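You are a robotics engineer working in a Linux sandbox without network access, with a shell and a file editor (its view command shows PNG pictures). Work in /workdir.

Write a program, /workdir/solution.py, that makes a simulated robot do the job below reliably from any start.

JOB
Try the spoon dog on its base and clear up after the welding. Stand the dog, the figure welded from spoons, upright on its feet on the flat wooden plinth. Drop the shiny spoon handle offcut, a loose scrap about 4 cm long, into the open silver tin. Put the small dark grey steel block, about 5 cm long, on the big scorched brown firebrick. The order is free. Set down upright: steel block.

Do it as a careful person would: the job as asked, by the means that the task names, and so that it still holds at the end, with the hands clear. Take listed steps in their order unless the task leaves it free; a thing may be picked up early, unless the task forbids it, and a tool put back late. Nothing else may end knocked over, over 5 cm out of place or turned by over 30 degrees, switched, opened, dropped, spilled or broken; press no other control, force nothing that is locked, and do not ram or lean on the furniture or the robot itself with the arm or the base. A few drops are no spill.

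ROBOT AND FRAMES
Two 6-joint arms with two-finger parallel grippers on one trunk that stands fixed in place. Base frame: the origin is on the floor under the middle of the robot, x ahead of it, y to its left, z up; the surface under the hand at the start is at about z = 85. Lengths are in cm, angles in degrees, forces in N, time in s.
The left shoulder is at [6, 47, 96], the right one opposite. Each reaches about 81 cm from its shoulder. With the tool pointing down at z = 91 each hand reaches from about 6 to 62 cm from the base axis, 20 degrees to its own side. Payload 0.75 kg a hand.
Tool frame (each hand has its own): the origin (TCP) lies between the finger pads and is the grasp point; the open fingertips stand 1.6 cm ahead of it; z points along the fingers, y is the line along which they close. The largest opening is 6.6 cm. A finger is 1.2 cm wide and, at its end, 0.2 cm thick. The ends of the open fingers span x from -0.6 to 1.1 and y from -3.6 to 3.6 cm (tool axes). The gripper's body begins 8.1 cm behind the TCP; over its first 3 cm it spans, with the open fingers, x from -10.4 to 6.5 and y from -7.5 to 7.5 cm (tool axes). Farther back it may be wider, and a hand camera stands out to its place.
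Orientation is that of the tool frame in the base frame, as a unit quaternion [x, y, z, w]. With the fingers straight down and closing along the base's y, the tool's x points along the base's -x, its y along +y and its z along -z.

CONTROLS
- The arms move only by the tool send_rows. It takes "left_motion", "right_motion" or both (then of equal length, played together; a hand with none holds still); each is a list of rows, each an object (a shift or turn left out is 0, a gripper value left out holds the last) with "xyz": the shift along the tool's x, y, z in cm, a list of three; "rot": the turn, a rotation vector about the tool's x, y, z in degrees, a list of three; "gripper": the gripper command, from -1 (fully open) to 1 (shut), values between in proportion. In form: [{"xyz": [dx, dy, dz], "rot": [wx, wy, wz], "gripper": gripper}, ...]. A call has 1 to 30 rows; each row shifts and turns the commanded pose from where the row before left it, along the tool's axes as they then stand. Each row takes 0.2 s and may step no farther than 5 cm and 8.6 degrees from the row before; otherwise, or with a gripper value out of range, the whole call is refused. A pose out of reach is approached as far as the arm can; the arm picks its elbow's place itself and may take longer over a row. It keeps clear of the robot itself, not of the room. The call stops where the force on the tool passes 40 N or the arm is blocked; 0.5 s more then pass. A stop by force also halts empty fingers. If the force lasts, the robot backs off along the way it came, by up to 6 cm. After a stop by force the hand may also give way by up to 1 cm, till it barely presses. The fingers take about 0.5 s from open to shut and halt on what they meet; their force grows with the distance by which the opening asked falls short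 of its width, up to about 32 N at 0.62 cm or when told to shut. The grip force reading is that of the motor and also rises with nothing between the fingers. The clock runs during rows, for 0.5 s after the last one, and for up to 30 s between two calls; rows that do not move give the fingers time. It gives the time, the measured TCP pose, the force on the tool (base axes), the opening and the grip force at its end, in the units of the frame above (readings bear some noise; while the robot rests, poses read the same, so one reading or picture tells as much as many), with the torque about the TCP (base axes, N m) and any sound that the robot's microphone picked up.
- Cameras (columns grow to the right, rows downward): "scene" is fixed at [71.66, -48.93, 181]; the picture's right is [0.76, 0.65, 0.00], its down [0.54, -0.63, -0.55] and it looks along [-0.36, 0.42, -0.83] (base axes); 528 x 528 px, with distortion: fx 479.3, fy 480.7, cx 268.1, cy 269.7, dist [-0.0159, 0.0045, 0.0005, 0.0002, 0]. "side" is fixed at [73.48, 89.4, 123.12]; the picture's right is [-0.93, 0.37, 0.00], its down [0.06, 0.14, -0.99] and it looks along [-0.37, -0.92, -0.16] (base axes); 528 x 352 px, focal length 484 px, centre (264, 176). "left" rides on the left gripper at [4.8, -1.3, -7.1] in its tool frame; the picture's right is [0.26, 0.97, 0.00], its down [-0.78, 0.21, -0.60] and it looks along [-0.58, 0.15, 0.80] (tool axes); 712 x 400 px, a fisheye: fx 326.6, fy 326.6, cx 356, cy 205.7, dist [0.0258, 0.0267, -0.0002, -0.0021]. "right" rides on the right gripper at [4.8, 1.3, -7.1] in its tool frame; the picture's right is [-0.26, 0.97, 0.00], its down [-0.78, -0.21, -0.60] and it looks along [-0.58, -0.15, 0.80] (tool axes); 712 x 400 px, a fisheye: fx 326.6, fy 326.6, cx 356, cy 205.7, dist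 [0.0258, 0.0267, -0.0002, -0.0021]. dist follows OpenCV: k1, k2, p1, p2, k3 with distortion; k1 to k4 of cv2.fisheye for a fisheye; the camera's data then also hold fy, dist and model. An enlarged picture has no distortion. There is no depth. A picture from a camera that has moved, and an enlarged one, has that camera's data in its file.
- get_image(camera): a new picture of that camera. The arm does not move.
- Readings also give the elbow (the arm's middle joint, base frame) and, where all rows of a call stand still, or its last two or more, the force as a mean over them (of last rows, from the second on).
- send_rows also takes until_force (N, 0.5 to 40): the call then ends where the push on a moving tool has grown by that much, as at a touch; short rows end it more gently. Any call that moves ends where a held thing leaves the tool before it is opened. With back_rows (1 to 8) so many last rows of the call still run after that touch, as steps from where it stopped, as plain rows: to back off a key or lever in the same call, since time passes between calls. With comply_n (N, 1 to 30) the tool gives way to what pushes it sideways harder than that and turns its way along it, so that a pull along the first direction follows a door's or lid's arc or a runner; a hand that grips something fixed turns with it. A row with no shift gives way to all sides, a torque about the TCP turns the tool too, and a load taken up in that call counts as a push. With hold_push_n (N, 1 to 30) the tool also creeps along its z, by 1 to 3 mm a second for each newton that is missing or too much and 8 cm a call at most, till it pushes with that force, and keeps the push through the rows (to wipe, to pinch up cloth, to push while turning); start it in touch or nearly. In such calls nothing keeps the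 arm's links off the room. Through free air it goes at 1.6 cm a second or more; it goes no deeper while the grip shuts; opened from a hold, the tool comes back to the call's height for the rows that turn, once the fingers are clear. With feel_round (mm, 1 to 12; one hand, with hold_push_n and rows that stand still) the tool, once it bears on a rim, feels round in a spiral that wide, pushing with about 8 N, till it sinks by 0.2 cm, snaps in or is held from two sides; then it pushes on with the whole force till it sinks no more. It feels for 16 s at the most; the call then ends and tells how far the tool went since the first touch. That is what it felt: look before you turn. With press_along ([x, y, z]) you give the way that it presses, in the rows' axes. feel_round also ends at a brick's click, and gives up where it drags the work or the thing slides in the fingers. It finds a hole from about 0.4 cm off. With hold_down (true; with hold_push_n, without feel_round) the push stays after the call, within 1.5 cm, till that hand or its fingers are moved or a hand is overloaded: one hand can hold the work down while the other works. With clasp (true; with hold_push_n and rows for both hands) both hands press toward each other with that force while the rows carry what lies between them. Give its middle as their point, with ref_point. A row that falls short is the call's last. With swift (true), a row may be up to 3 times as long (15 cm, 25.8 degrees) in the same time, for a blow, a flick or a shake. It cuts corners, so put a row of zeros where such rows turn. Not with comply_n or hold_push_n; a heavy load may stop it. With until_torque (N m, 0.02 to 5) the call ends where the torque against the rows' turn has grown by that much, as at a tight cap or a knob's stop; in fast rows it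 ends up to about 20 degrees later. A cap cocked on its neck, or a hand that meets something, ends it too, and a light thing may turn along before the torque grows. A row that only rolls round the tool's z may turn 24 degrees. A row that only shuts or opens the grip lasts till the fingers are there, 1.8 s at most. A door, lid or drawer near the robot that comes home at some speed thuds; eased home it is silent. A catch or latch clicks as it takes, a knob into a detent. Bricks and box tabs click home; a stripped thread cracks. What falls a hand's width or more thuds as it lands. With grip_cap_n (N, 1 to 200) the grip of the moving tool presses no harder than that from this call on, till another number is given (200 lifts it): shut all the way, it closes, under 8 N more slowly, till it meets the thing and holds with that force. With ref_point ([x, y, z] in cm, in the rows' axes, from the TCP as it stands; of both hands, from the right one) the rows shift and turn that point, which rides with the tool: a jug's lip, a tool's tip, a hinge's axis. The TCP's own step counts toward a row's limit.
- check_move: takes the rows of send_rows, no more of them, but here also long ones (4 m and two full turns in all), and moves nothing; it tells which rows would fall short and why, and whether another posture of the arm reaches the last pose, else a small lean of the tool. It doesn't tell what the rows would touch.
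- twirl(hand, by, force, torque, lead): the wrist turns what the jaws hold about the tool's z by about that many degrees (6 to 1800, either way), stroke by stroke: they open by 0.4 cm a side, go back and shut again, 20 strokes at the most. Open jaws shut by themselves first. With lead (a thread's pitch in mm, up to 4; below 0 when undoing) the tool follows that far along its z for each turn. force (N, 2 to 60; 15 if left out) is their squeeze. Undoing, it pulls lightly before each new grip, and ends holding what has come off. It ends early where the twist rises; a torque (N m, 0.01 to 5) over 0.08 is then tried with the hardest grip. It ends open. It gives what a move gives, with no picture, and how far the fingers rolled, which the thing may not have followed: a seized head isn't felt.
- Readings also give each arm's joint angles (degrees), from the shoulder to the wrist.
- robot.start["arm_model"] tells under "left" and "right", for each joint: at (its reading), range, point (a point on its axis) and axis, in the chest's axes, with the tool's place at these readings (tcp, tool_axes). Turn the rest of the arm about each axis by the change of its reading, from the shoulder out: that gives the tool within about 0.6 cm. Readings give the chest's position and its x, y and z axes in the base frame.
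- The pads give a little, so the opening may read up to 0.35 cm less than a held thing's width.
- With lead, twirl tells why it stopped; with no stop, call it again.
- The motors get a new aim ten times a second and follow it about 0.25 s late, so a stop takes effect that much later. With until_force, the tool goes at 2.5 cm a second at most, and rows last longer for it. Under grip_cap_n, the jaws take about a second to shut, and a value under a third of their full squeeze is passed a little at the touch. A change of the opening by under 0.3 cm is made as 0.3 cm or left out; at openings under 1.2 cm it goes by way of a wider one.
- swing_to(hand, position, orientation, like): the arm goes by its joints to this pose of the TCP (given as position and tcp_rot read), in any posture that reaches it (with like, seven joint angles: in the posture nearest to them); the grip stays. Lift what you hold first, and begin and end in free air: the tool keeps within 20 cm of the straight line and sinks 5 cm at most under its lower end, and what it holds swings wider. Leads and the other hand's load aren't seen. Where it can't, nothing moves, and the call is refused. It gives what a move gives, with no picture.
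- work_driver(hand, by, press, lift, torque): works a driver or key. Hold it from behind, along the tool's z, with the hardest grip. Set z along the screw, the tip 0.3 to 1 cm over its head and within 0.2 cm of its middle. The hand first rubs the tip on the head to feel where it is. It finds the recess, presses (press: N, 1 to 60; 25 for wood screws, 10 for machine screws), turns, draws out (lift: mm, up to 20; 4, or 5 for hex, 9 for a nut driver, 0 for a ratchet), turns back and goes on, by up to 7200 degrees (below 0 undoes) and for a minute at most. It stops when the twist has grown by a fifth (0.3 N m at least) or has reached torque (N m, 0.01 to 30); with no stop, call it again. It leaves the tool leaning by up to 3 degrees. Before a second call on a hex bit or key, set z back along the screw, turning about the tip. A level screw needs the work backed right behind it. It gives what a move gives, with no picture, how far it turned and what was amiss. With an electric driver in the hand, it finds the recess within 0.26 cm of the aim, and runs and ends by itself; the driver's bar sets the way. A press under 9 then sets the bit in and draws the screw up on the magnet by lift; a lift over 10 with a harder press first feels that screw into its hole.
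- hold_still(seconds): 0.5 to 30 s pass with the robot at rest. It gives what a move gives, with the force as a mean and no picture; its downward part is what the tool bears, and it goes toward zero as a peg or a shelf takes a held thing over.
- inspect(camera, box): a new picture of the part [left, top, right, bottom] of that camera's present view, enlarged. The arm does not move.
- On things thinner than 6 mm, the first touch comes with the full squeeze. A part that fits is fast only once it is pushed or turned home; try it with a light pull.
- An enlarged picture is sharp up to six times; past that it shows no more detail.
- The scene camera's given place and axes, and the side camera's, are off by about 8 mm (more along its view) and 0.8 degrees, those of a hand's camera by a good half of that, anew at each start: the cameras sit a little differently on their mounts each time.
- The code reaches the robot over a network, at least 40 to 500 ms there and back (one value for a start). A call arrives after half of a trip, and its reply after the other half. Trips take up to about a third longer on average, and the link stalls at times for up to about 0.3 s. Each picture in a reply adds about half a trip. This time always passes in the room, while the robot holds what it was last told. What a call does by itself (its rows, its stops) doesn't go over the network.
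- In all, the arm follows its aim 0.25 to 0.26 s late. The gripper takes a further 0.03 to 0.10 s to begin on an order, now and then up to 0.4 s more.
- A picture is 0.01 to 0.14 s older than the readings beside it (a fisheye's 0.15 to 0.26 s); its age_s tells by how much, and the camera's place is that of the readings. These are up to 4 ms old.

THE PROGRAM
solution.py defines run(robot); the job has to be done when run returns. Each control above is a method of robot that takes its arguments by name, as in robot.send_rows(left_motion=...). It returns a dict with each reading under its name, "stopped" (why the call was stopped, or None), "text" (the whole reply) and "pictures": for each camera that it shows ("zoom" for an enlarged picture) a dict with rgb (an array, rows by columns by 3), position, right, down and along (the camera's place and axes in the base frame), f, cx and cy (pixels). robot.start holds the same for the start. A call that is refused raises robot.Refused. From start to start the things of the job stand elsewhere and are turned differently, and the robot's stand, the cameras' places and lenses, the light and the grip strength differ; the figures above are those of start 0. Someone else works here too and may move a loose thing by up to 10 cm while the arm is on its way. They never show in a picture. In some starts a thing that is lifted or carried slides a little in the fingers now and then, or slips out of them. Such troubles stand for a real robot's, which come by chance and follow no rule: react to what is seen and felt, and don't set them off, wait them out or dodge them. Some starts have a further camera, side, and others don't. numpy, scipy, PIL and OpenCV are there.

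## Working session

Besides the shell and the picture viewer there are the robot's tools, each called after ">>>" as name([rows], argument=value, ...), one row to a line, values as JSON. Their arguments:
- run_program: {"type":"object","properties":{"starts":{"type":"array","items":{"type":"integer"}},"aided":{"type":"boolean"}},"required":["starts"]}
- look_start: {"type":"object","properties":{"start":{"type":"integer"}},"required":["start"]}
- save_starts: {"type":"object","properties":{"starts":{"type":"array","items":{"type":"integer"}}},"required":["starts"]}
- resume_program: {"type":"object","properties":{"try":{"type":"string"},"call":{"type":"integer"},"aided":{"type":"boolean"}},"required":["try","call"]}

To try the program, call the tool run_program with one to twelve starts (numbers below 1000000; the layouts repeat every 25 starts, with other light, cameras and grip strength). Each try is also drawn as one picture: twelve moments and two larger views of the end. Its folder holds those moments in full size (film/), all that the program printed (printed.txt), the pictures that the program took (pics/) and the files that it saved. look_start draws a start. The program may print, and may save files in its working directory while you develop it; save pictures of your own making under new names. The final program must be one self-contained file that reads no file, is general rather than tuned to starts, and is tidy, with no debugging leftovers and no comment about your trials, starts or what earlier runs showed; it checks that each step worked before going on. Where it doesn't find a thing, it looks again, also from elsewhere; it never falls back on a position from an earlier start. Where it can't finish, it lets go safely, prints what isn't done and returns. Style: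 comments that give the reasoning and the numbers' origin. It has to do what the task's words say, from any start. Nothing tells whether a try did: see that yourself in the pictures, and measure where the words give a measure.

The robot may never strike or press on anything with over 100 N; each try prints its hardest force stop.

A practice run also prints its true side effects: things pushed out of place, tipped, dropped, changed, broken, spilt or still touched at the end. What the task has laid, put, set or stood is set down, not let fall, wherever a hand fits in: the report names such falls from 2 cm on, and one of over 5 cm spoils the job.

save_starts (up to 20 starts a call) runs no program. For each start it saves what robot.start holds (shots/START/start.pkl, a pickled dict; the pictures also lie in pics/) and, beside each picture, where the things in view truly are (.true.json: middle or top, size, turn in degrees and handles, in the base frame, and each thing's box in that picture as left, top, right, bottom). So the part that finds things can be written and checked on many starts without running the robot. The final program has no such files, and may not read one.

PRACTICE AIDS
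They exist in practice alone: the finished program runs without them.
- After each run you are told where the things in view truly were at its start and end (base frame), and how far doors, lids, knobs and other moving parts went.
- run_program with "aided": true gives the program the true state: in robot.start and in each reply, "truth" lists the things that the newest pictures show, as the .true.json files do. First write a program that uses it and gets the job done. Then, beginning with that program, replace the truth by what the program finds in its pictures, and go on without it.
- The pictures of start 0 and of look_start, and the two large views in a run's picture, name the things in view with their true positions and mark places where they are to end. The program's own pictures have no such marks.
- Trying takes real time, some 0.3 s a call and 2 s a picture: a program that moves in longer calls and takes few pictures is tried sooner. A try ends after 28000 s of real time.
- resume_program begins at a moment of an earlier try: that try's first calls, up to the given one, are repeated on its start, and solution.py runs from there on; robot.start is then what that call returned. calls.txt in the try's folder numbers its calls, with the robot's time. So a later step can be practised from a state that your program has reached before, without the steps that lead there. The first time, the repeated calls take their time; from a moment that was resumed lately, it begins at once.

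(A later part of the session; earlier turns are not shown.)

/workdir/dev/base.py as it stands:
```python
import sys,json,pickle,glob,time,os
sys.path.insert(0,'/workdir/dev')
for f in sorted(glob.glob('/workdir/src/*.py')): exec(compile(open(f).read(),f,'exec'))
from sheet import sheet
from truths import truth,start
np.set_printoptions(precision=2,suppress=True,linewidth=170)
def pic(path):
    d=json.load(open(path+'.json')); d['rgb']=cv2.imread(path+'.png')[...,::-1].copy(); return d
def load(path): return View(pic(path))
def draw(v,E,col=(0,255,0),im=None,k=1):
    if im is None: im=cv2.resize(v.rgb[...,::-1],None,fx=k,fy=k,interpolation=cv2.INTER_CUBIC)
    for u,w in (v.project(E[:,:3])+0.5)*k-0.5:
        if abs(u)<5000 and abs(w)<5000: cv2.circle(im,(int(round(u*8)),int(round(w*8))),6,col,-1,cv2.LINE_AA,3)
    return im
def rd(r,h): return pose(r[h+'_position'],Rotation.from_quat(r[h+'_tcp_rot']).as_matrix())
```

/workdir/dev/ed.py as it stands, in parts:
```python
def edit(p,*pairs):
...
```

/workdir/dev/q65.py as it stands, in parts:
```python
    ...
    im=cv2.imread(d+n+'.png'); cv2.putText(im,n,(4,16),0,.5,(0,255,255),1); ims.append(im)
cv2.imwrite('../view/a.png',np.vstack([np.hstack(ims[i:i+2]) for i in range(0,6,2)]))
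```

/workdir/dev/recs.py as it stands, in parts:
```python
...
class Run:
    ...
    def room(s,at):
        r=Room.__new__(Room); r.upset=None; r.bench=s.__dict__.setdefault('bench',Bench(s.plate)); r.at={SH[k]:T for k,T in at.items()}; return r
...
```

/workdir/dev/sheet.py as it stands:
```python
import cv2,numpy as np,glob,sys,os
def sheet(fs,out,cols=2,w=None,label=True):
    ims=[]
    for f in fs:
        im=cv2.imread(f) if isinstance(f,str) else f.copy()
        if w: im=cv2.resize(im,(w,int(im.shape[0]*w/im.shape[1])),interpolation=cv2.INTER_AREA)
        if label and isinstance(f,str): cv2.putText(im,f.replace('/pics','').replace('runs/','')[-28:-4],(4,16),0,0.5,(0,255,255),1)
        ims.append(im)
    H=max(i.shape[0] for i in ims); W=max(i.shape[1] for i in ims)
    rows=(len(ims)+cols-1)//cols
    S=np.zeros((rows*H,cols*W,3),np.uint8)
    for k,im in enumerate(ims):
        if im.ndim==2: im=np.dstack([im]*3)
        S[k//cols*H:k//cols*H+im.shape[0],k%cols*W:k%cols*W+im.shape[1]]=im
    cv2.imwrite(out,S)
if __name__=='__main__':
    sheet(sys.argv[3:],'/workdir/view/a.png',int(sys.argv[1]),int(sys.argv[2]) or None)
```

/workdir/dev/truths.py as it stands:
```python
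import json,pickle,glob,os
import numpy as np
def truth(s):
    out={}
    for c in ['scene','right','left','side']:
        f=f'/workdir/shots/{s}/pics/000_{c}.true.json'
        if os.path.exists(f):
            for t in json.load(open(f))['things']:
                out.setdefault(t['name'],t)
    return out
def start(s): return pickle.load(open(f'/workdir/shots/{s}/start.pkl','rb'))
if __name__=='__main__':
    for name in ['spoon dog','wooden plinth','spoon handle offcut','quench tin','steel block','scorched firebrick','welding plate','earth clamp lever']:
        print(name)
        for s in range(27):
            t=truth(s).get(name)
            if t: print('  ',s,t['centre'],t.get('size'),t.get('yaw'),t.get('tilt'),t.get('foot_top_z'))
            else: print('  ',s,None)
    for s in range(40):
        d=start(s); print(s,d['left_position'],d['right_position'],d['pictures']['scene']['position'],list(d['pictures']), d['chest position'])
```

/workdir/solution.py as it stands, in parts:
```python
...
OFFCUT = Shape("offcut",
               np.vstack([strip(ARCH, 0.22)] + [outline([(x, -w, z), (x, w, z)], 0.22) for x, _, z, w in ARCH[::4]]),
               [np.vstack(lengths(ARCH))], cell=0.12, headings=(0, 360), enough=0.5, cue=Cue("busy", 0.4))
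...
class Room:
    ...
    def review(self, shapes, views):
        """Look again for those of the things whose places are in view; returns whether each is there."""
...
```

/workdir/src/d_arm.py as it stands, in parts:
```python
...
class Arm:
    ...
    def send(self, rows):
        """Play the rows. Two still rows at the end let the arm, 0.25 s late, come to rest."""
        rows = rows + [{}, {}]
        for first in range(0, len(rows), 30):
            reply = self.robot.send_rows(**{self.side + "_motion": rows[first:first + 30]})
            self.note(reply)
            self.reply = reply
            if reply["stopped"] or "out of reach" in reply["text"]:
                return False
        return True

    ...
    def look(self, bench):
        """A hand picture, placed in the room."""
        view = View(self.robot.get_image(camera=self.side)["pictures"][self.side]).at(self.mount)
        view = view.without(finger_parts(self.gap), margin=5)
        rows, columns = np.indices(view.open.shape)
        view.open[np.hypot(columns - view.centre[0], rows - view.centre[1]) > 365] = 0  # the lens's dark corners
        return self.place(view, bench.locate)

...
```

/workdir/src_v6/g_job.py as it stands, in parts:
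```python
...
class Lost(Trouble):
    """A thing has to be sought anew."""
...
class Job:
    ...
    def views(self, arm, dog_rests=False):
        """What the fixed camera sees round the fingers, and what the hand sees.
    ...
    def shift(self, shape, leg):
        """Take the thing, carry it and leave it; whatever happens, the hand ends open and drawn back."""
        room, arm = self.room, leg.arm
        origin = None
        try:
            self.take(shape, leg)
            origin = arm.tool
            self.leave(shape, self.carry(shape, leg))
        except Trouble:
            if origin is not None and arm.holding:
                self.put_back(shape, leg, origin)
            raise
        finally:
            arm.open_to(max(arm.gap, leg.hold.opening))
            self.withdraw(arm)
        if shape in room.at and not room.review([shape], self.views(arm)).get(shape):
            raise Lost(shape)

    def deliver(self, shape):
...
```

```bash
cd /workdir/dev && python3 - <<'EOF'
from ed import edit
edit('src/g_job.py',('''        if shape in room.at and not room.review([shape], self.views(arm)).get(shape):
            raise Lost(shape)
''','''        if shape in room.at:  # it may have toppled; a block on its side looks much like one that stands
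            room.upset = None if shape is OFFCUT else shape
            seen, room.upset = room.review([shape], self.views(arm)), None
            if not seen.get(shape):
                raise Lost(shape)
'''))
EOF
cd .. && ./build.sh && awk 'length>120' solution.py; rm -rf src_v7; cp -r src src_v7; cp solution.py /tmp/solution_v7.py; wc -l solution.py
```

```text
2021 solution.py
```

>>> run_program(starts=[1036,1037,1038,1039,1040,1041,1042,1043,1044,1045,1046,1047])

```text
start 1036: the program ran to its end; ended at 236 s after 92 calls; force stops 0; side effects: none; picture: runs/057_start1036/film.png
truly, at the start (base frame, cm): spoon dog middle [43.6, 17.8, 96.2], turned -152.0 degrees; wooden plinth middle [37.9, -2.4, 88.2], turned 3.0 degrees; spoon handle offcut middle [30.4, 39.5, 87.5], turned -112.0 degrees; quench tin middle [75.3, 24.2, 90.7], turned 86.0 degrees; steel block middle [27.4, 18.6, 88.2], turned 9.0 degrees; scorched firebrick middle [41.9, 36.8, 88.5], turned -90.0 degrees; lamp arm middle [51.0, -50.4, 120.1], turned to 0.0 degrees (shut 0.0, open 35.0); earth clamp lever middle [26.3, 50.0, 89.8], turned to -1.0 degrees (shut 0.0, open 22.0); earth clamp middle [26.3, 49.6, 86.2], turned -90.0 degrees; bent spoon leg middle [37.6, 59.5, 91.1], turned -110.0 degrees; lamp button middle [48.6, -51.2, 86.6], slid to -0.0 (shut 0.0, open 0.4); bent spoon leg middle [32.9, 66.7, 91.1], turned -80.0 degrees; pliers middle [49.8, 56.1, 85.8], turned 90.0 degrees; welding plate middle [38.8, 14.7, 86.0], turned -90.0 degrees; broken firebrick middle [59.9, 51.0, 86.5], turned -90.0 degrees
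truly, at the end (base frame, cm): spoon dog middle [38.4, -0.6, 98.7], turned -161.0 degrees; wooden plinth middle [37.9, -2.4, 88.2], turned 3.0 degrees; spoon handle offcut middle [74.0, 25.9, 85.9], turned -160.0 degrees; quench tin middle [75.3, 24.2, 90.7], turned 86.0 degrees; steel block middle [44.1, 37.5, 91.1], turned 45.0 degrees; scorched firebrick middle [41.9, 36.8, 88.5], turned -90.0 degrees; earth clamp lever middle [26.3, 50.0, 89.8], turned to -1.0 degrees (shut 0.0, open 22.0); earth clamp middle [26.3, 49.6, 86.2], turned -90.0 degrees; lamp arm middle [51.0, -50.4, 120.1], turned to 0.0 degrees (shut 0.0, open 35.0); bent spoon leg middle [37.6, 59.5, 91.1], turned -110.0 degrees; bent spoon leg middle [32.9, 66.7, 91.1], turned -80.0 degrees; lamp button middle [48.6, -51.2, 86.6], slid to -0.0 (shut 0.0, open 0.4); pliers middle [49.8, 56.1, 85.8], turned 90.0 degrees; broken firebrick middle [59.9, 51.0, 86.5], turned -90.0 degrees
truly, parts that move: lamp arm turns from 0 (shut) to 35 (open) degrees: 0 at the start, 0 to 0 on the way, 0 at the end; earth clamp lever turns from 0 (shut) to 22 (open) degrees: -1 at the start, -1 to -1 on the way, -1 at the end; lamp button slides from 0 (shut) to 4 (open) mm: -0 at the start, -0 to -0 on the way, -0 at the end; lamp head turns from 0 (shut) to 60 (open) degrees: 0 at the start, 0 to 0 on the way, 0 at the end; top bench drawer slides from 0 (shut) to 380 (open) mm: 0 at the start, 0 to 0 on the way, 0 at the end; tape hook slides from 0 (shut) to 70 (open) mm: -0 at the start, -0 to -0 on the way, -0 at the end
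spoon dog to the plinth: done
steel block to the firebrick: done
offcut to the tin: done

start 1037: the program ran to its end; ended at 366 s after 125 calls; force stops 2, the hardest at 40 N; side effects: none; picture: runs/057_start1037/film.png
truly, at the start (base frame, cm): spoon dog middle [43.6, -12.2, 96.2], turned -152.0 degrees; wooden plinth middle [38.5, -37.5, 88.2], turned 9.0 degrees; spoon handle offcut middle [30.4, 9.5, 87.5], turned -112.0 degrees; quench tin middle [71.5, -19.4, 90.7], turned 23.0 degrees; steel block middle [26.5, -7.6, 88.2], turned 2.0 degrees; scorched firebrick middle [41.9, 6.8, 88.5], turned -90.0 degrees; bent spoon leg middle [32.9, 36.7, 91.1], turned -80.0 degrees; teaspoon middle [31.5, 51.0, 85.4], turned -90.0 degrees; teaspoon middle [39.9, 48.5, 85.4], turned -93.0 degrees; welding plate middle [38.8, -15.3, 86.0], turned -90.0 degrees; bent spoon leg middle [37.6, 29.5, 91.1], turned -110.0 degrees; teaspoon middle [44.6, 48.0, 85.4], turned -86.0 degrees; spoon handle middle [34.1, 62.5, 85.4], turned to 0.0 degrees (shut 0.0, open 90.0); spoon handle middle [39.2, 61.5, 85.4], turned to 0.0 degrees (shut 0.0, open 90.0); spoon handle middle [44.8, 61.5, 85.4], turned to 0.0 degrees (shut 0.0, open 90.0); earth clamp lever middle [26.3, 20.0, 89.8], turned to -1.0 degrees (shut 0.0, open 22.0)
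truly, at the end (base frame, cm): spoon dog middle [39.6, -37.0, 98.7], turned -168.0 degrees; wooden plinth middle [38.5, -37.5, 88.2], turned 9.0 degrees; spoon handle offcut middle [68.1, -19.3, 85.9], turned -107.0 degrees; quench tin middle [71.5, -19.4, 90.7], turned 23.0 degrees; steel block middle [44.2, 7.5, 91.1], turned 15.0 degrees; scorched firebrick middle [41.9, 6.8, 88.5], turned -90.0 degrees; bent spoon leg middle [32.9, 36.7, 91.1], turned -80.0 degrees; teaspoon middle [31.5, 51.0, 85.4], turned -90.0 degrees; teaspoon middle [39.9, 48.5, 85.4], turned -93.0 degrees; spoon handle middle [34.1, 62.5, 85.4], turned to 0.0 degrees (shut 0.0, open 90.0); bent spoon leg middle [37.6, 29.5, 91.1], turned -110.0 degrees; spoon handle middle [39.2, 61.5, 85.4], turned to 0.0 degrees (shut 0.0, open 90.0); teaspoon middle [44.6, 48.0, 85.4], turned -86.0 degrees; earth clamp lever middle [26.3, 20.0, 89.8], turned to -1.0 degrees (shut 0.0, open 22.0); spoon handle middle [44.8, 61.5, 85.4], turned to 0.0 degrees (shut 0.0, open 90.0); earth clamp middle [26.3, 19.6, 86.2], turned -90.0 degrees
truly, parts that move: spoon handle turns from 0 (shut) to 90 (open) degrees: 0 at the start, 0 to 0 on the way, 0 at the end; spoon handle turns from 0 (shut) to 90 (open) degrees: 0 at the start, 0 to 0 on the way, 0 at the end; spoon handle turns from 0 (shut) to 90 (open) degrees: 0 at the start, 0 to 0 on the way, 0 at the end; earth clamp lever turns from 0 (shut) to 22 (open) degrees: -1 at the start, -1 to -1 on the way, -1 at the end; lamp head turns from 0 (shut) to 60 (open) degrees: 0 at the start, 0 to 0 on the way, 0 at the end; lamp arm turns from 0 (shut) to 35 (open) degrees: 0 at the start, 0 to 0 on the way, 0 at the end; spoon handle turns from 0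 (shut) to 90 (open) degrees: 0 at the start, 0 to 0 on the way, 0 at the end
the steel block is not where it should be
spoon dog to the plinth: done
steel block to the firebrick: done
offcut to the tin: done

start 1038: the program ran to its end; ended at 233 s after 96 calls; force stops 0; side effects: none; picture: runs/057_start1038/film.png
truly, at the start (base frame, cm): spoon dog middle [43.6, -12.2, 96.2], turned -152.0 degrees; wooden plinth middle [36.6, -36.8, 88.2], turned 18.0 degrees; spoon handle offcut middle [30.4, 9.5, 87.5], turned -112.0 degrees; quench tin middle [70.1, -13.3, 90.7], turned -136.0 degrees; steel block middle [26.5, -14.3, 88.2], turned -42.0 degrees; scorched firebrick middle [41.9, 6.8, 88.5], turned -90.0 degrees; bent spoon leg middle [32.9, 36.7, 91.1], turned -80.0 degrees; teaspoon middle [31.5, 51.0, 85.4], turned -90.0 degrees; teaspoon middle [39.9, 48.5, 85.4], turned -93.0 degrees; welding plate middle [38.8, -15.3, 86.0], turned -90.0 degrees; bent spoon leg middle [37.6, 29.5, 91.1], turned -110.0 degrees; teaspoon middle [44.6, 48.0, 85.4], turned -86.0 degrees; spoon handle middle [34.1, 62.5, 85.4], turned to 0.0 degrees (shut 0.0, open 90.0); spoon handle middle [39.2, 61.5, 85.4], turned to 0.0 degrees (shut 0.0, open 90.0); spoon handle middle [44.8, 61.5, 85.4], turned to 0.0 degrees (shut 0.0, open 90.0); earth clamp lever middle [26.3, 20.0, 89.8], turned to -1.0 degrees (shut 0.0, open 22.0)
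truly, at the end (base frame, cm): spoon dog middle [37.2, -36.6, 98.7], turned -161.0 degrees; wooden plinth middle [36.6, -36.8, 88.2], turned 18.0 degrees; spoon handle offcut middle [68.6, -14.3, 85.9], turned -60.0 degrees; quench tin middle [70.1, -13.3, 90.7], turned -136.0 degrees; steel block middle [42.6, 6.1, 91.1], turned 169.0 degrees; scorched firebrick middle [41.9, 6.8, 88.5], turned -90.0 degrees; bent spoon leg middle [32.9, 36.7, 91.1], turned -80.0 degrees; teaspoon middle [31.5, 51.0, 85.4], turned -90.0 degrees; teaspoon middle [39.9, 48.5, 85.4], turned -93.0 degrees; spoon handle middle [34.1, 62.5, 85.4], turned to 0.0 degrees (shut 0.0, open 90.0); bent spoon leg middle [37.6, 29.5, 91.1], turned -110.0 degrees; spoon handle middle [39.2, 61.5, 85.4], turned to 0.0 degrees (shut 0.0, open 90.0); teaspoon middle [44.6, 48.0, 85.4], turned -86.0 degrees; earth clamp lever middle [26.3, 20.0, 89.8], turned to -1.0 degrees (shut 0.0, open 22.0); spoon handle middle [44.8, 61.5, 85.4], turned to 0.0 degrees (shut 0.0, open 90.0); earth clamp middle [26.3, 19.6, 86.2], turned -90.0 degrees
truly, parts that move: spoon handle turns from 0 (shut) to 90 (open) degrees: 0 at the start, 0 to 0 on the way, 0 at the end; spoon handle turns from 0 (shut) to 90 (open) degrees: 0 at the start, 0 to 0 on the way, 0 at the end; spoon handle turns from 0 (shut) to 90 (open) degrees: 0 at the start, 0 to 0 on the way, 0 at the end; earth clamp lever turns from 0 (shut) to 22 (open) degrees: -1 at the start, -1 to -1 on the way, -1 at the end; lamp arm turns from 0 (shut) to 35 (open) degrees: 0 at the start, 0 to 0 on the way, 0 at the end; spoon handle turns from 0 (shut) to 90 (open) degrees: 0 at the start, 0 to 0 on the way, 0 at the end; tape hook slides from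 0 (shut) to 70 (open) mm: -0 at the start, -0 to -0 on the way, -0 at the end
spoon dog to the plinth: done
steel block to the firebrick: done
offcut to the tin: done

start 1039: the program ran to its end; ended at 260 s after 106 calls; force stops 0; side effects: none; picture: runs/057_start1039/film.png
truly, at the start (base frame, cm): spoon dog middle [48.6, 12.8, 96.2], turned -152.0 degrees; wooden plinth middle [38.6, -12.2, 88.2], turned 166.0 degrees; spoon handle offcut middle [35.4, 34.5, 87.5], turned -112.0 degrees; quench tin middle [73.8, 18.2, 90.7], turned -126.0 degrees; steel block middle [31.3, 10.5, 88.2], turned -131.0 degrees; scorched firebrick middle [46.9, 31.8, 88.5], turned -90.0 degrees; lamp arm middle [56.0, -55.4, 120.1], turned to 0.0 degrees (shut 0.0, open 35.0); earth clamp lever middle [31.3, 45.0, 89.8], turned to -1.0 degrees (shut 0.0, open 22.0); lamp head middle [28.8, -41.7, 149.3], turned to 0.0 degrees (shut 0.0, open 60.0); earth clamp middle [31.3, 44.6, 86.2], turned -90.0 degrees; welding plate middle [43.8, 9.7, 86.0], turned -90.0 degrees; bent spoon leg middle [42.6, 54.5, 91.1], turned -110.0 degrees; lamp button middle [53.6, -56.2, 86.6], slid to -0.0 (shut 0.0, open 0.4); bent spoon leg middle [37.9, 61.7, 91.1], turned -80.0 degrees; pliers middle [54.8, 51.1, 85.8], turned 90.0 degrees
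truly, at the end (base frame, cm): spoon dog middle [39.3, -12.3, 98.7], turned 164.0 degrees; wooden plinth middle [38.6, -12.2, 88.2], turned 166.0 degrees; spoon handle offcut middle [71.9, 15.6, 85.9], turned 119.0 degrees; quench tin middle [73.8, 18.2, 90.7], turned -126.0 degrees; steel block middle [49.6, 25.3, 91.1], turned -99.0 degrees; scorched firebrick middle [47.8, 24.5, 88.5], turned -83.0 degrees; earth clamp lever middle [31.3, 45.0, 89.8], turned to -1.0 degrees (shut 0.0, open 22.0); earth clamp middle [31.3, 44.6, 86.2], turned -90.0 degrees; bent spoon leg middle [42.6, 54.5, 91.1], turned -110.0 degrees; bent spoon leg middle [37.9, 61.7, 91.1], turned -80.0 degrees; lamp arm middle [56.0, -55.4, 120.1], turned to 0.0 degrees (shut 0.0, open 35.0); lamp head middle [28.8, -41.7, 149.3], turned to 0.0 degrees (shut 0.0, open 60.0); lamp button middle [53.6, -56.2, 86.6], slid to -0.0 (shut 0.0, open 0.4); pliers middle [54.8, 51.1, 85.8], turned 90.0 degrees; teaspoon middle [36.5, 76.0, 85.4], turned -90.0 degrees; teaspoon middle [44.9, 73.5, 85.4], turned -93.0 degrees
truly, parts that move: lamp arm turns from 0 (shut) to 35 (open) degrees: 0 at the start, 0 to 0 on the way, 0 at the end; earth clamp lever turns from 0 (shut) to 22 (open) degrees: -1 at the start, -1 to -1 on the way, -1 at the end; lamp head turns from 0 (shut) to 60 (open) degrees: 0 at the start, 0 to 0 on the way, 0 at the end; lamp button slides from 0 (shut) to 4 (open) mm: -0 at the start, -0 to -0 on the way, -0 at the end; top bench drawer slides from 0 (shut) to 380 (open) mm: 0 at the start, 0 to 0 on the way, 0 at the end; tape hook slides from 0 (shut) to 70 (open) mm: -0 at the start, -0 to -0 on the way, -0 at the end
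the firebrick is not where it was
spoon dog to the plinth: done
steel block to the firebrick: done
offcut to the tin: done

start 1040: the program ran to its end; ended at 262 s after 100 calls; force stops 0; side effects: none; picture: runs/057_start1040/film.png
truly, at the start (base frame, cm): spoon dog middle [43.6, 7.8, 96.2], turned -152.0 degrees; wooden plinth middle [35.7, -16.0, 88.2], turned -165.0 degrees; spoon handle offcut middle [30.4, 29.5, 87.5], turned -112.0 degrees; quench tin middle [65.3, 8.4, 90.7], turned 113.0 degrees; steel block middle [25.6, 10.2, 88.2], turned 31.0 degrees; scorched firebrick middle [41.9, 26.8, 88.5], turned -90.0 degrees; lamp arm middle [51.0, -60.4, 120.1], turned to 0.0 degrees (shut 0.0, open 35.0); earth clamp lever middle [26.3, 40.0, 89.8], turned to -1.0 degrees (shut 0.0, open 22.0); welding plate middle [38.8, 4.7, 86.0], turned -90.0 degrees; earth clamp middle [26.3, 39.6, 86.2], turned -90.0 degrees; lamp button middle [48.6, -61.2, 86.6], slid to -0.0 (shut 0.0, open 0.4); bent spoon leg middle [37.6, 49.5, 91.1], turned -110.0 degrees; pliers middle [49.8, 46.1, 85.8], turned 90.0 degrees
truly, at the end (base frame, cm): spoon dog middle [36.8, -15.4, 98.7], turned -164.0 degrees; wooden plinth middle [35.7, -16.0, 88.2], turned -165.0 degrees; spoon handle offcut middle [64.4, 6.4, 85.9], turned 86.0 degrees; quench tin middle [65.3, 8.4, 90.7], turned 113.0 degrees; steel block middle [41.8, 18.2, 91.1], turned 47.0 degrees; scorched firebrick middle [39.9, 17.5, 88.5], turned -88.0 degrees; earth clamp lever middle [26.3, 40.0, 89.8], turned to -1.0 degrees (shut 0.0, open 22.0); bent spoon leg middle [32.9, 56.7, 91.1], turned -80.0 degrees; bent spoon leg middle [37.6, 49.5, 91.1], turned -110.0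 degrees; earth clamp middle [26.3, 39.6, 86.2], turned -90.0 degrees; lamp arm middle [51.0, -60.4, 120.1], turned to 0.0 degrees (shut 0.0, open 35.0); pliers middle [49.8, 46.1, 85.8], turned 90.0 degrees; teaspoon middle [31.5, 71.0, 85.4], turned -90.0 degrees; lamp button middle [48.6, -61.2, 86.6], slid to -0.0 (shut 0.0, open 0.4); teaspoon middle [39.9, 68.5, 85.4], turned -93.0 degrees; teaspoon middle [44.6, 68.0, 85.4], turned -86.0 degrees
truly, parts that move: lamp arm turns from 0 (shut) to 35 (open) degrees: 0 at the start, 0 to 0 on the way, 0 at the end; earth clamp lever turns from 0 (shut) to 22 (open) degrees: -1 at the start, -1 to -1 on the way, -1 at the end; lamp button slides from 0 (shut) to 4 (open) mm: -0 at the start, -0 to -0 on the way, -0 at the end; lamp head turns from 0 (shut) to 60 (open) degrees: 0 at the start, 0 to 0 on the way, 0 at the end; top bench drawer slides from 0 (shut) to 380 (open) mm: 0 at the start, 0 to 0 on the way, 0 at the end; tape hook slides from 0 (shut) to 70 (open) mm: -0 at the start, -0 to -0 on the way, -0 at the end
the firebrick is not where it was
spoon dog to the plinth: done
steel block to the firebrick: done
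offcut to the tin: done

start 1041: the program ran to its end; ended at 286 s after 127 calls; force stops 0; side effects: none; picture: runs/057_start1041/film.png
truly, at the start (base frame, cm): spoon dog middle [43.6, -12.2, 96.2], turned -152.0 degrees; wooden plinth middle [37.6, -32.2, 88.2], turned 6.0 degrees; spoon handle offcut middle [30.4, 9.5, 87.5], turned -112.0 degrees; quench tin middle [73.2, -21.7, 90.7], turned -67.0 degrees; steel block middle [25.3, -11.4, 88.2], turned -53.0 degrees; scorched firebrick middle [41.9, 6.8, 88.5], turned -90.0 degrees; bent spoon leg middle [32.9, 36.7, 91.1], turned -80.0 degrees; teaspoon middle [31.5, 51.0, 85.4], turned -90.0 degrees; welding plate middle [38.7, -15.3, 86.0], turned -90.0 degrees; teaspoon middle [39.9, 48.5, 85.4], turned -93.0 degrees; bent spoon leg middle [37.6, 29.5, 91.1], turned -110.0 degrees; teaspoon middle [44.7, 48.0, 85.4], turned -86.0 degrees; spoon handle middle [34.2, 62.5, 85.4], turned to 0.0 degrees (shut 0.0, open 90.0); spoon handle middle [39.2, 61.5, 85.4], turned to 0.0 degrees (shut 0.0, open 90.0); spoon handle middle [44.8, 61.5, 85.4], turned to 0.0 degrees (shut 0.0, open 90.0); earth clamp lever middle [26.3, 20.0, 89.8], turned to -1.0 degrees (shut 0.0, open 22.0)
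truly, at the end (base frame, cm): spoon dog middle [38.4, -32.1, 98.7], turned -175.0 degrees; wooden plinth middle [37.6, -32.2, 88.2], turned 6.0 degrees; spoon handle offcut middle [70.5, -20.5, 85.9], turned 82.0 degrees; quench tin middle [73.2, -21.7, 90.7], turned -67.0 degrees; steel block middle [43.9, 6.1, 91.1], turned -45.0 degrees; scorched firebrick middle [41.9, 6.8, 88.5], turned -90.0 degrees; bent spoon leg middle [32.9, 36.7, 91.1], turned -80.0 degrees; teaspoon middle [31.5, 51.0, 85.4], turned -90.0 degrees; teaspoon middle [39.9, 48.5, 85.4], turned -93.0 degrees; bent spoon leg middle [37.6, 29.5, 91.1], turned -110.0 degrees; spoon handle middle [34.2, 62.5, 85.4], turned to 0.0 degrees (shut 0.0, open 90.0); teaspoon middle [44.7, 48.0, 85.4], turned -86.0 degrees; spoon handle middle [39.2, 61.5, 85.4], turned to 0.0 degrees (shut 0.0, open 90.0); earth clamp lever middle [26.3, 20.0, 89.8], turned to -1.0 degrees (shut 0.0, open 22.0); earth clamp middle [26.3, 19.5, 86.2], turned -90.0 degrees; spoon handle middle [44.8, 61.5, 85.4], turned to 0.0 degrees (shut 0.0, open 90.0)
truly, parts that move: spoon handle turns from 0 (shut) to 90 (open) degrees: 0 at the start, 0 to 0 on the way, 0 at the end; spoon handle turns from 0 (shut) to 90 (open) degrees: 0 at the start, 0 to 0 on the way, 0 at the end; spoon handle turns from 0 (shut) to 90 (open) degrees: 0 at the start, 0 to 0 on the way, 0 at the end; earth clamp lever turns from 0 (shut) to 22 (open) degrees: -1 at the start, -1.1 to -1 on the way, -1 at the end; lamp arm turns from 0 (shut) to 35 (open) degrees: 0 at the start, 0 to 0 on the way, 0 at the end; spoon handle turns from 0 (shut) to 90 (open) degrees: 0 at the start, 0 to 0 on the way, 0 at the end
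spoon dog to the plinth: done
steel block to the firebrick: done
offcut to the tin: done

start 1042: the program ran to its end; ended at 296 s after 122 calls; force stops 0; side effects: none; picture: runs/057_start1042/film.png
truly, at the start (base frame, cm): spoon dog middle [48.6, -17.2, 96.2], turned -152.0 degrees; wooden plinth middle [44.1, -40.0, 88.2], turned 7.0 degrees; spoon handle offcut middle [35.4, 4.5, 87.5], turned -112.0 degrees; quench tin middle [72.0, -27.9, 90.7], turned 87.0 degrees; steel block middle [29.8, -6.6, 88.2], turned 152.0 degrees; scorched firebrick middle [46.9, 1.8, 88.5], turned -90.0 degrees; teaspoon middle [36.5, 46.0, 85.4], turned -90.0 degrees; bent spoon leg middle [37.9, 31.7, 91.1], turned -80.0 degrees; spoon handle middle [39.1, 57.5, 85.4], turned to 0.0 degrees (shut 0.0, open 90.0); welding plate middle [43.8, -20.3, 86.0], turned -90.0 degrees; teaspoon middle [44.9, 43.5, 85.4], turned -93.0 degrees; spoon handle middle [44.2, 56.5, 85.4], turned to 0.0 degrees (shut 0.0, open 90.0); teaspoon middle [49.6, 43.0, 85.4], turned -86.0 degrees; spoon handle middle [49.8, 56.5, 85.4], turned to 0.0 degrees (shut 0.0, open 90.0); bent spoon leg middle [42.6, 24.5, 91.1], turned -110.0 degrees; tablespoon middle [39.0, 68.4, 85.5], turned -89.0 degrees
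truly, at the end (base frame, cm): spoon dog middle [45.2, -39.6, 98.7], turned -173.0 degrees; wooden plinth middle [44.1, -40.0, 88.2], turned 7.0 degrees; spoon handle offcut middle [74.6, -29.1, 85.9], turned 56.0 degrees; quench tin middle [72.0, -27.9, 90.7], turned 87.0 degrees; steel block middle [49.0, 2.6, 91.1], turned 135.0 degrees; scorched firebrick middle [46.9, 1.8, 88.5], turned -90.0 degrees; teaspoon middle [36.5, 46.0, 85.4], turned -90.0 degrees; bent spoon leg middle [37.9, 31.7, 91.1], turned -80.0 degrees; spoon handle middle [39.1, 57.5, 85.4], turned to 0.0 degrees (shut 0.0, open 90.0); teaspoon middle [44.9, 43.5, 85.4], turned -93.0 degrees; spoon handle middle [44.2, 56.5, 85.4], turned to 0.0 degrees (shut 0.0, open 90.0); teaspoon middle [49.6, 43.0, 85.4], turned -86.0 degrees; tablespoon middle [39.0, 68.4, 85.5], turned -89.0 degrees; bent spoon leg middle [42.6, 24.5, 91.1], turned -110.0 degrees; tablespoon middle [44.6, 67.4, 85.5], turned -92.0 degrees; earth clamp lever middle [31.3, 15.0, 89.8], turned to -1.0 degrees (shut 0.0, open 22.0)
truly, parts that move: spoon handle turns from 0 (shut) to 90 (open) degrees: 0 at the start, 0 to 0 on the way, 0 at the end; spoon handle turns from 0 (shut) to 90 (open) degrees: 0 at the start, 0 to 0 on the way, 0 at the end; spoon handle turns from 0 (shut) to 90 (open) degrees: 0 at the start, 0 to 0 on the way, 0 at the end; earth clamp lever turns from 0 (shut) to 22 (open) degrees: -1 at the start, -1 to -1 on the way, -1 at the end; lamp head turns from 0 (shut) to 60 (open) degrees: 0 at the start, 0 to 0 on the way, 0 at the end; spoon handle turns from 0 (shut) to 90 (open) degrees: 0 at the start, 0 to 0 on the way, 0 at the end
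the steel block is not where it should be
spoon dog to the plinth: done
steel block to the firebrick: done
offcut to the tin: done

start 1043: the program ran to its end; ended at 285 s after 101 calls; force stops 0; side effects: none; picture: runs/057_start1043/film.png
truly, at the start (base frame, cm): spoon dog middle [43.6, 12.8, 96.2], turned -152.0 degrees; wooden plinth middle [35.5, -8.8, 88.2], turned -172.0 degrees; spoon handle offcut middle [30.4, 34.5, 87.5], turned -112.0 degrees; quench tin middle [66.5, 8.5, 90.7], turned 170.0 degrees; steel block middle [25.7, 14.1, 88.2], turned -101.0 degrees; scorched firebrick middle [41.9, 31.8, 88.5], turned -90.0 degrees; lamp arm middle [51.0, -55.4, 120.1], turned to 0.0 degrees (shut 0.0, open 35.0); earth clamp lever middle [26.3, 45.0, 89.8], turned to -1.0 degrees (shut 0.0, open 22.0); lamp head middle [23.8, -41.7, 149.3], turned to 0.0 degrees (shut 0.0, open 60.0); lamp button middle [48.6, -56.2, 86.6], slid to -0.0 (shut 0.0, open 0.4); earth clamp middle [26.3, 44.6, 86.2], turned -90.0 degrees; bent spoon leg middle [37.6, 54.5, 91.1], turned -110.0 degrees; welding plate middle [38.8, 9.7, 86.0], turned -90.0 degrees; bent spoon leg middle [32.9, 61.7, 91.1], turned -80.0 degrees
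truly, at the end (base frame, cm): spoon dog middle [36.7, -8.4, 98.7], turned -171.0 degrees; wooden plinth middle [35.5, -8.8, 88.2], turned -172.0 degrees; spoon handle offcut middle [68.0, 8.3, 85.9], turned 145.0 degrees; quench tin middle [66.5, 8.5, 90.7], turned 170.0 degrees; steel block middle [43.7, 32.5, 91.1], turned -75.0 degrees; scorched firebrick middle [41.9, 31.8, 88.5], turned -90.0 degrees; earth clamp lever middle [26.3, 45.0, 89.8], turned to -1.0 degrees (shut 0.0, open 22.0); earth clamp middle [26.3, 44.6, 86.2], turned -90.0 degrees; bent spoon leg middle [37.6, 54.5, 91.1], turned -110.0 degrees; bent spoon leg middle [32.9, 61.7, 91.1], turned -80.0 degrees; lamp arm middle [51.0, -55.4, 120.1], turned to 0.0 degrees (shut 0.0, open 35.0); lamp head middle [23.8, -41.7, 149.3], turned to 0.0 degrees (shut 0.0, open 60.0); lamp button middle [48.6, -56.2, 86.6], slid to -0.0 (shut 0.0, open 0.4); pliers middle [49.8, 51.1, 85.8], turned 90.0 degrees; teaspoon middle [31.5, 76.0, 85.4], turned -90.0 degrees; teaspoon middle [39.9, 73.5, 85.4], turned -93.0 degrees
truly, parts that move: lamp arm turns from 0 (shut) to 35 (open) degrees: 0 at the start, 0 to 0 on the way, 0 at the end; earth clamp lever turns from 0 (shut) to 22 (open) degrees: -1 at the start, -1 to -1 on the way, -1 at the end; lamp head turns from 0 (shut) to 60 (open) degrees: 0 at the start, 0 to 0 on the way, 0 at the end; lamp button slides from 0 (shut) to 4 (open) mm: -0 at the start, -0 to -0 on the way, -0 at the end; top bench drawer slides from 0 (shut) to 380 (open) mm: 0 at the start, 0 to 0 on the way, 0 at the end; tape hook slides from 0 (shut) to 70 (open) mm: -0 at the start, -0 to -0 on the way, -0 at the end
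the steel block is not where it was
spoon dog to the plinth: done
steel block to the firebrick: done
offcut to the tin: done

start 1044: the program ran to its end; ended at 463 s after 173 calls; force stops 0; side effects: none; picture: runs/057_start1044/film.png
truly, at the start (base frame, cm): spoon dog middle [43.6, -12.2, 96.2], turned -152.0 degrees; wooden plinth middle [34.4, -31.5, 88.2], turned -175.0 degrees; spoon handle offcut middle [30.4, 9.5, 87.5], turned -112.0 degrees; quench tin middle [72.9, -20.3, 90.7], turned -173.0 degrees; steel block middle [26.8, -11.7, 88.2], turned 175.0 degrees; scorched firebrick middle [41.9, 6.8, 88.5], turned -90.0 degrees; bent spoon leg middle [32.9, 36.7, 91.1], turned -80.0 degrees; teaspoon middle [31.5, 51.0, 85.4], turned -90.0 degrees; welding plate middle [38.8, -15.3, 86.0], turned -90.0 degrees; teaspoon middle [39.9, 48.5, 85.4], turned -93.0 degrees; bent spoon leg middle [37.6, 29.5, 91.1], turned -110.0 degrees; teaspoon middle [44.6, 48.0, 85.4], turned -86.0 degrees; spoon handle middle [34.1, 62.5, 85.4], turned to 0.0 degrees (shut 0.0, open 90.0); spoon handle middle [39.2, 61.5, 85.4], turned to 0.0 degrees (shut 0.0, open 90.0); spoon handle middle [44.8, 61.5, 85.4], turned to 0.0 degrees (shut 0.0, open 90.0); earth clamp lever middle [26.3, 20.0, 89.8], turned to -1.0 degrees (shut 0.0, open 22.0)
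truly, at the end (base frame, cm): spoon dog middle [35.5, -30.6, 98.7], turned -169.0 degrees; wooden plinth middle [34.4, -31.5, 88.2], turned -175.0 degrees; spoon handle offcut middle [71.4, -19.7, 85.9], turned 61.0 degrees; quench tin middle [72.9, -20.3, 90.7], turned -173.0 degrees; steel block middle [43.8, 7.6, 91.1], turned 179.0 degrees; scorched firebrick middle [41.9, 6.8, 88.5], turned -90.0 degrees; bent spoon leg middle [32.9, 36.7, 91.1], turned -80.0 degrees; teaspoon middle [31.5, 51.0, 85.4], turned -90.0 degrees; teaspoon middle [39.9, 48.5, 85.4], turned -93.0 degrees; bent spoon leg middle [37.6, 29.5, 91.1], turned -110.0 degrees; spoon handle middle [34.1, 62.5, 85.4], turned to 0.0 degrees (shut 0.0, open 90.0); teaspoon middle [44.6, 48.0, 85.4], turned -86.0 degrees; spoon handle middle [39.2, 61.5, 85.4], turned to 0.0 degrees (shut 0.0, open 90.0); earth clamp lever middle [26.3, 20.0, 89.8], turned to -1.0 degrees (shut 0.0, open 22.0); spoon handle middle [44.8, 61.5, 85.4], turned to 0.0 degrees (shut 0.0, open 90.0); earth clamp middle [26.3, 19.6, 86.2], turned -90.0 degrees
truly, parts that move: spoon handle turns from 0 (shut) to 90 (open) degrees: 0 at the start, 0 to 0 on the way, 0 at the end; spoon handle turns from 0 (shut) to 90 (open) degrees: 0 at the start, 0 to 0 on the way, 0 at the end; spoon handle turns from 0 (shut) to 90 (open) degrees: 0 at the start, 0 to 0 on the way, 0 at the end; earth clamp lever turns from 0 (shut) to 22 (open) degrees: -1 at the start, -1.1 to -1 on the way, -1 at the end; lamp head turns from 0 (shut) to 60 (open) degrees: 0 at the start, 0 to 0 on the way, 0 at the end; lamp arm turns from 0 (shut) to 35 (open) degrees: 0 at the start, 0 to 0 on the way, 0 at the end; top bench drawer slides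 from 0 (shut) to 380 (open) mm: 0 at the start, 0 to 0 on the way, 0 at the end; spoon handle turns from 0 (shut) to 90 (open) degrees: 0 at the start, 0 to 0 on the way, 0 at the end
the steel block is not where it was
the steel block is not where it should be
spoon dog to the plinth: done
steel block to the firebrick: done
offcut to the tin: done

start 1045: the program ran to its end; ended at 207 s after 95 calls; force stops 0; side effects: none; picture: runs/057_start1045/film.png
truly, at the start (base frame, cm): spoon dog middle [43.6, 7.8, 96.2], turned -152.0 degrees; wooden plinth middle [39.9, -17.9, 88.2], turned -173.0 degrees; spoon handle offcut middle [30.4, 29.5, 87.5], turned -112.0 degrees; quench tin middle [67.2, 8.8, 90.7], turned 103.0 degrees; steel block middle [28.0, 17.0, 88.2], turned -90.0 degrees; scorched firebrick middle [41.9, 26.8, 88.5], turned -90.0 degrees; lamp arm middle [51.0, -60.4, 120.1], turned to 0.0 degrees (shut 0.0, open 35.0); earth clamp lever middle [26.3, 40.0, 89.8], turned to -1.0 degrees (shut 0.0, open 22.0); earth clamp middle [26.3, 39.6, 86.2], turned -90.0 degrees; bent spoon leg middle [37.6, 49.5, 91.1], turned -110.0 degrees; bent spoon leg middle [32.9, 56.7, 91.1], turned -80.0 degrees; lamp button middle [48.6, -61.2, 86.6], slid to -0.0 (shut 0.0, open 0.4); welding plate middle [38.8, 4.7, 86.0], turned -90.0 degrees; pliers middle [49.8, 46.1, 85.8], turned 90.0 degrees; broken firebrick middle [59.9, 41.0, 86.5], turned -90.0 degrees
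truly, at the end (base frame, cm): spoon dog middle [40.4, -17.5, 98.7], turned -172.0 degrees; wooden plinth middle [39.9, -17.9, 88.2], turned -173.0 degrees; spoon handle offcut middle [67.4, 6.8, 85.9], turned -167.0 degrees; quench tin middle [67.2, 8.8, 90.7], turned 103.0 degrees; steel block middle [43.7, 27.6, 91.1], turned -60.0 degrees; scorched firebrick middle [41.9, 26.8, 88.5], turned -90.0 degrees; earth clamp lever middle [26.3, 40.0, 89.8], turned to -1.0 degrees (shut 0.0, open 22.0); bent spoon leg middle [37.6, 49.5, 91.1], turned -110.0 degrees; earth clamp middle [26.3, 39.6, 86.2], turned -90.0 degrees; lamp arm middle [51.0, -60.4, 120.1], turned to 0.0 degrees (shut 0.0, open 35.0); pliers middle [49.8, 46.1, 85.8], turned 90.0 degrees; lamp button middle [48.6, -61.2, 86.6], slid to -0.0 (shut 0.0, open 0.4); broken firebrick middle [59.9, 41.0, 86.5], turned -90.0 degrees
truly, parts that move: lamp arm turns from 0 (shut) to 35 (open) degrees: 0 at the start, 0 to 0 on the way, 0 at the end; earth clamp lever turns from 0 (shut) to 22 (open) degrees: -1 at the start, -1.1 to -1 on the way, -1 at the end; lamp button slides from 0 (shut) to 4 (open) mm: -0 at the start, -0 to -0 on the way, -0 at the end; top bench drawer slides from 0 (shut) to 380 (open) mm: 0 at the start, 0 to 0 on the way, 0 at the end; lamp head turns from 0 (shut) to 60 (open) degrees: 0 at the start, 0 to 0 on the way, 0 at the end
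spoon dog to the plinth: done
steel block to the firebrick: done
offcut to the tin: done

start 1046: the program ran to its end; ended at 248 s after 95 calls; force stops 0; side effects: none; picture: runs/057_start1046/film.png
truly, at the start (base frame, cm): spoon dog middle [43.6, -12.2, 96.2], turned -152.0 degrees; wooden plinth middle [39.7, -32.3, 88.2], turned 172.0 degrees; spoon handle offcut middle [30.4, 9.5, 87.5], turned -112.0 degrees; quench tin middle [73.0, -19.1, 90.7], turned -56.0 degrees; steel block middle [27.5, -6.8, 88.2], turned 17.0 degrees; scorched firebrick middle [41.9, 6.8, 88.5], turned -90.0 degrees; bent spoon leg middle [32.9, 36.7, 91.1], turned -80.0 degrees; teaspoon middle [31.5, 51.0, 85.4], turned -90.0 degrees; teaspoon middle [39.9, 48.5, 85.4], turned -93.0 degrees; welding plate middle [38.8, -15.3, 86.0], turned -90.0 degrees; bent spoon leg middle [37.6, 29.5, 91.1], turned -110.0 degrees; teaspoon middle [44.6, 48.0, 85.4], turned -86.0 degrees; spoon handle middle [34.1, 62.5, 85.4], turned to 0.0 degrees (shut 0.0, open 90.0); spoon handle middle [39.2, 61.5, 85.4], turned to 0.0 degrees (shut 0.0, open 90.0); spoon handle middle [44.8, 61.5, 85.4], turned to 0.0 degrees (shut 0.0, open 90.0); earth clamp lever middle [26.3, 20.0, 89.8], turned to -1.0 degrees (shut 0.0, open 22.0)
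truly, at the end (base frame, cm): spoon dog middle [40.8, -32.2, 98.7], turned 174.0 degrees; wooden plinth middle [39.7, -32.3, 88.2], turned 172.0 degrees; spoon handle offcut middle [71.8, -21.9, 85.9], turned 8.0 degrees; quench tin middle [73.0, -19.1, 90.7], turned -56.0 degrees; steel block middle [43.9, 7.7, 91.1], turned 0.0 degrees; scorched firebrick middle [41.9, 6.8, 88.5], turned -90.0 degrees; bent spoon leg middle [32.9, 36.7, 91.1], turned -80.0 degrees; teaspoon middle [31.5, 51.0, 85.4], turned -90.0 degrees; teaspoon middle [39.9, 48.5, 85.4], turned -93.0 degrees; bent spoon leg middle [37.6, 29.5, 91.1], turned -110.0 degrees; teaspoon middle [44.6, 48.0, 85.4], turned -86.0 degrees; earth clamp lever middle [26.3, 20.0, 89.8], turned to -1.0 degrees (shut 0.0, open 22.0); earth clamp middle [26.3, 19.6, 86.2], turned -90.0 degrees; lamp head middle [23.8, -66.7, 149.3], turned to 0.0 degrees (shut 0.0, open 60.0); welding torch middle [54.0, 48.6, 86.4], turned -90.0 degrees; lamp arm middle [51.0, -80.4, 120.1], turned to 0.0 degrees (shut 0.0, open 35.0)
truly, parts that move: spoon handle turns from 0 (shut) to 90 (open) degrees: 0 at the start, 0 to 0 on the way, 0 at the end; spoon handle turns from 0 (shut) to 90 (open) degrees: 0 at the start, 0 to 0 on the way, 0 at the end; spoon handle turns from 0 (shut) to 90 (open) degrees: 0 at the start, 0 to 0 on the way, 0 at the end; earth clamp lever turns from 0 (shut) to 22 (open) degrees: -1 at the start, -1.1 to -1 on the way, -1 at the end; lamp head turns from 0 (shut) to 60 (open) degrees: 0 at the start, 0 to 0 on the way, 0 at the end; lamp arm turns from 0 (shut) to 35 (open) degrees: 0 at the start, 0 to 0 on the way, 0 at the end; top bench drawer slides from 0 (shut) to 380 (open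) mm: 0 at the start, 0 to 0 on the way, 0 at the end; torch trigger slides from 0 (shut) to 5 (open) mm: -0 at the start, -0 to -0 on the way, -0 at the end
spoon dog to the plinth: done
steel block to the firebrick: done
offcut to the tin: done

start 1047: the program ran to its end; ended at 229 s after 93 calls; force stops 0; side effects: none; picture: runs/057_start1047/film.png
truly, at the start (base frame, cm): spoon dog middle [43.6, 17.8, 96.2], turned -152.0 degrees; wooden plinth middle [35.8, -4.7, 88.2], turned -171.0 degrees; spoon handle offcut middle [30.4, 39.5, 87.5], turned -112.0 degrees; quench tin middle [74.3, 22.3, 90.7], turned 10.0 degrees; steel block middle [25.2, 30.7, 88.2], turned 27.0 degrees; scorched firebrick middle [41.9, 36.8, 88.5], turned -90.0 degrees; lamp arm middle [51.0, -50.4, 120.1], turned to 0.0 degrees (shut 0.0, open 35.0); earth clamp lever middle [26.3, 50.0, 89.8], turned to -1.0 degrees (shut 0.0, open 22.0); lamp button middle [48.6, -51.2, 86.6], slid to -0.0 (shut 0.0, open 0.4); earth clamp middle [26.3, 49.6, 86.2], turned -90.0 degrees; welding plate middle [38.8, 14.7, 86.0], turned -90.0 degrees; bent spoon leg middle [37.6, 59.5, 91.1], turned -110.0 degrees; bent spoon leg middle [32.9, 66.7, 91.1], turned -80.0 degrees; pliers middle [49.8, 56.1, 85.8], turned 90.0 degrees
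truly, at the end (base frame, cm): spoon dog middle [36.4, -4.5, 98.7], turned -170.0 degrees; wooden plinth middle [35.8, -4.7, 88.2], turned -172.0 degrees; spoon handle offcut middle [73.2, 22.9, 85.9], turned 103.0 degrees; quench tin middle [74.3, 22.2, 90.7], turned 10.0 degrees; steel block middle [43.7, 37.5, 91.1], turned 46.0 degrees; scorched firebrick middle [41.9, 36.8, 88.5], turned -90.0 degrees; earth clamp lever middle [26.3, 50.0, 89.8], turned to -1.0 degrees (shut 0.0, open 22.0); earth clamp middle [26.3, 49.6, 86.2], turned -90.0 degrees; lamp arm middle [51.0, -50.4, 120.1], turned to 0.0 degrees (shut 0.0, open 35.0); bent spoon leg middle [37.6, 59.5, 91.1], turned -110.0 degrees; lamp button middle [48.6, -51.2, 86.6], slid to -0.0 (shut 0.0, open 0.4); pliers middle [49.8, 56.1, 85.8], turned 90.0 degrees
truly, parts that move: lamp arm turns from 0 (shut) to 35 (open) degrees: 0 at the start, 0 to 0 on the way, 0 at the end; earth clamp lever turns from 0 (shut) to 22 (open) degrees: -1 at the start, -1 to -1 on the way, -1 at the end; lamp button slides from 0 (shut) to 4 (open) mm: -0 at the start, -0 to -0 on the way, -0 at the end; lamp head turns from 0 (shut) to 60 (open) degrees: 0 at the start, 0 to 0 on the way, 0 at the end; top bench drawer slides from 0 (shut) to 380 (open) mm: 0 at the start, 0 to 0 on the way, 0 at the end; tape hook slides from 0 (shut) to 70 (open) mm: -0 at the start, -0 to -0 on the way, -0 at the end
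spoon dog to the plinth: done
steel block to the firebrick: done
offcut to the tin: done
```

```bash
cd /workdir; cd dev && cat > q70.py <<'EOF'
from base import *
d=f'/workdir/runs/{sys.argv[1]}/pics/'
names=sorted(f for f in os.listdir(d) if f.endswith('.png') and ('left' in f or 'right' in f) and not f.startswith('000'))[int(sys.argv[2]):int(sys.argv[3])]
ims=[]
for n in names:
    im=cv2.imread(d+n); im=(255*(im/255.)**0.75).astype(np.uint8); im=cv2.resize(im,(400,225),interpolation=cv2.INTER_AREA); cv2.putText(im,n[:-4],(4,16),0,.5,(0,255,255),1); ims.append(im)
while len(ims)%4: ims.append(ims[0]*0)
cv2.imwrite('../view/a.png',np.vstack([np.hstack(ims[i:i+4]) for i in range(0,len(ims),4)]))
EOF
python3 q70.py 057_start1037 2 26; paste -sd' ' ../runs/057_start1037/calls.txt | sed 's/send_rows/R/g; s/inspect/Z/g; s/get_image/I/g; s/ s / /g' | fold -w 200
```

```text
1 2.5 R 2 5.2 R 3 5.7 Z 4 6.4 Z 5 7.1 Z 6 7.8 Z 7 8.4 Z 8 19.7 R 9 20.2 I 10 24.4 R 11 29.8 R 12 30.2 I 13 62.4 R 14 67.7 R 15 75.2 R 16 78.7 R 17 79.1 I 18 80.0 Z 19 84.2 R 20 85.8 R 21 86.3 I 22 87.
1 Z 23 90.6 R 24 91.1 I 25 91.9 Z 26 94.4 R 27 100.7 R 28 101.2 I 29 102.1 Z 30 104.8 R 31 106.4 R 32 108.2 R 33 108.6 I 34 109.5 Z 35 116.9 R 36 118.0 R 37 118.5 I 38 119.3 Z 39 121.6 R 40 123.5 R 41
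 126.5 R 42 126.9 I 43 127.6 Z 44 146.1 R 45 153.5 R 46 160.4 R 47 160.9 I 48 161.8 Z 49 165.8 R 50 166.4 I 51 167.3 Z 52 170.8 R 53 172.4 R 54 172.9 I 55 173.7 Z 56 175.9 R 57 179.6 R 58 181.6 R 59 1
84.8 R 60 190.9 R 61 191.4 Z 62 192.2 Z 63 192.8 Z 64 193.5 Z 65 194.1 Z 66 203.6 R 67 204.1 I 68 224.4 R 69 231.1 R 70 231.6 I 71 232.6 Z 72 237.0 R 73 237.4 I 74 238.3 Z 75 242.2 R 76 243.8 R 77 245
.4 R 78 245.8 I 79 246.7 Z 80 248.9 R 81 253.6 R 82 254.0 I 83 255.0 Z 84 257.6 R 85 260.7 R 86 262.3 R 87 264.3 R 88 266.0 R 89 268.9 R 90 269.4 I 91 270.5 Z 92 280.8 R 93 287.3 R 94 294.8 R 95 295.3
 I 96 296.1 Z 97 299.7 R 98 300.2 I 99 301.0 Z 100 304.2 R 101 304.7 I 102 305.4 Z 103 307.6 R 104 311.9 R 105 312.4 I 106 313.2 Z 107 317.5 R 108 318.0 I 109 318.9 Z 110 328.7 R 111 334.6 R 112 335.1
 I 113 336.0 Z 114 341.7 R 115 342.2 I 116 343.3 Z 117 347.9 R 118 350.9 R 119 358.3 R 120 361.9 R 121 362.4 Z 122 363.0 Z 123 363.8 Z 124 364.4 Z 125 365.0 Z
```

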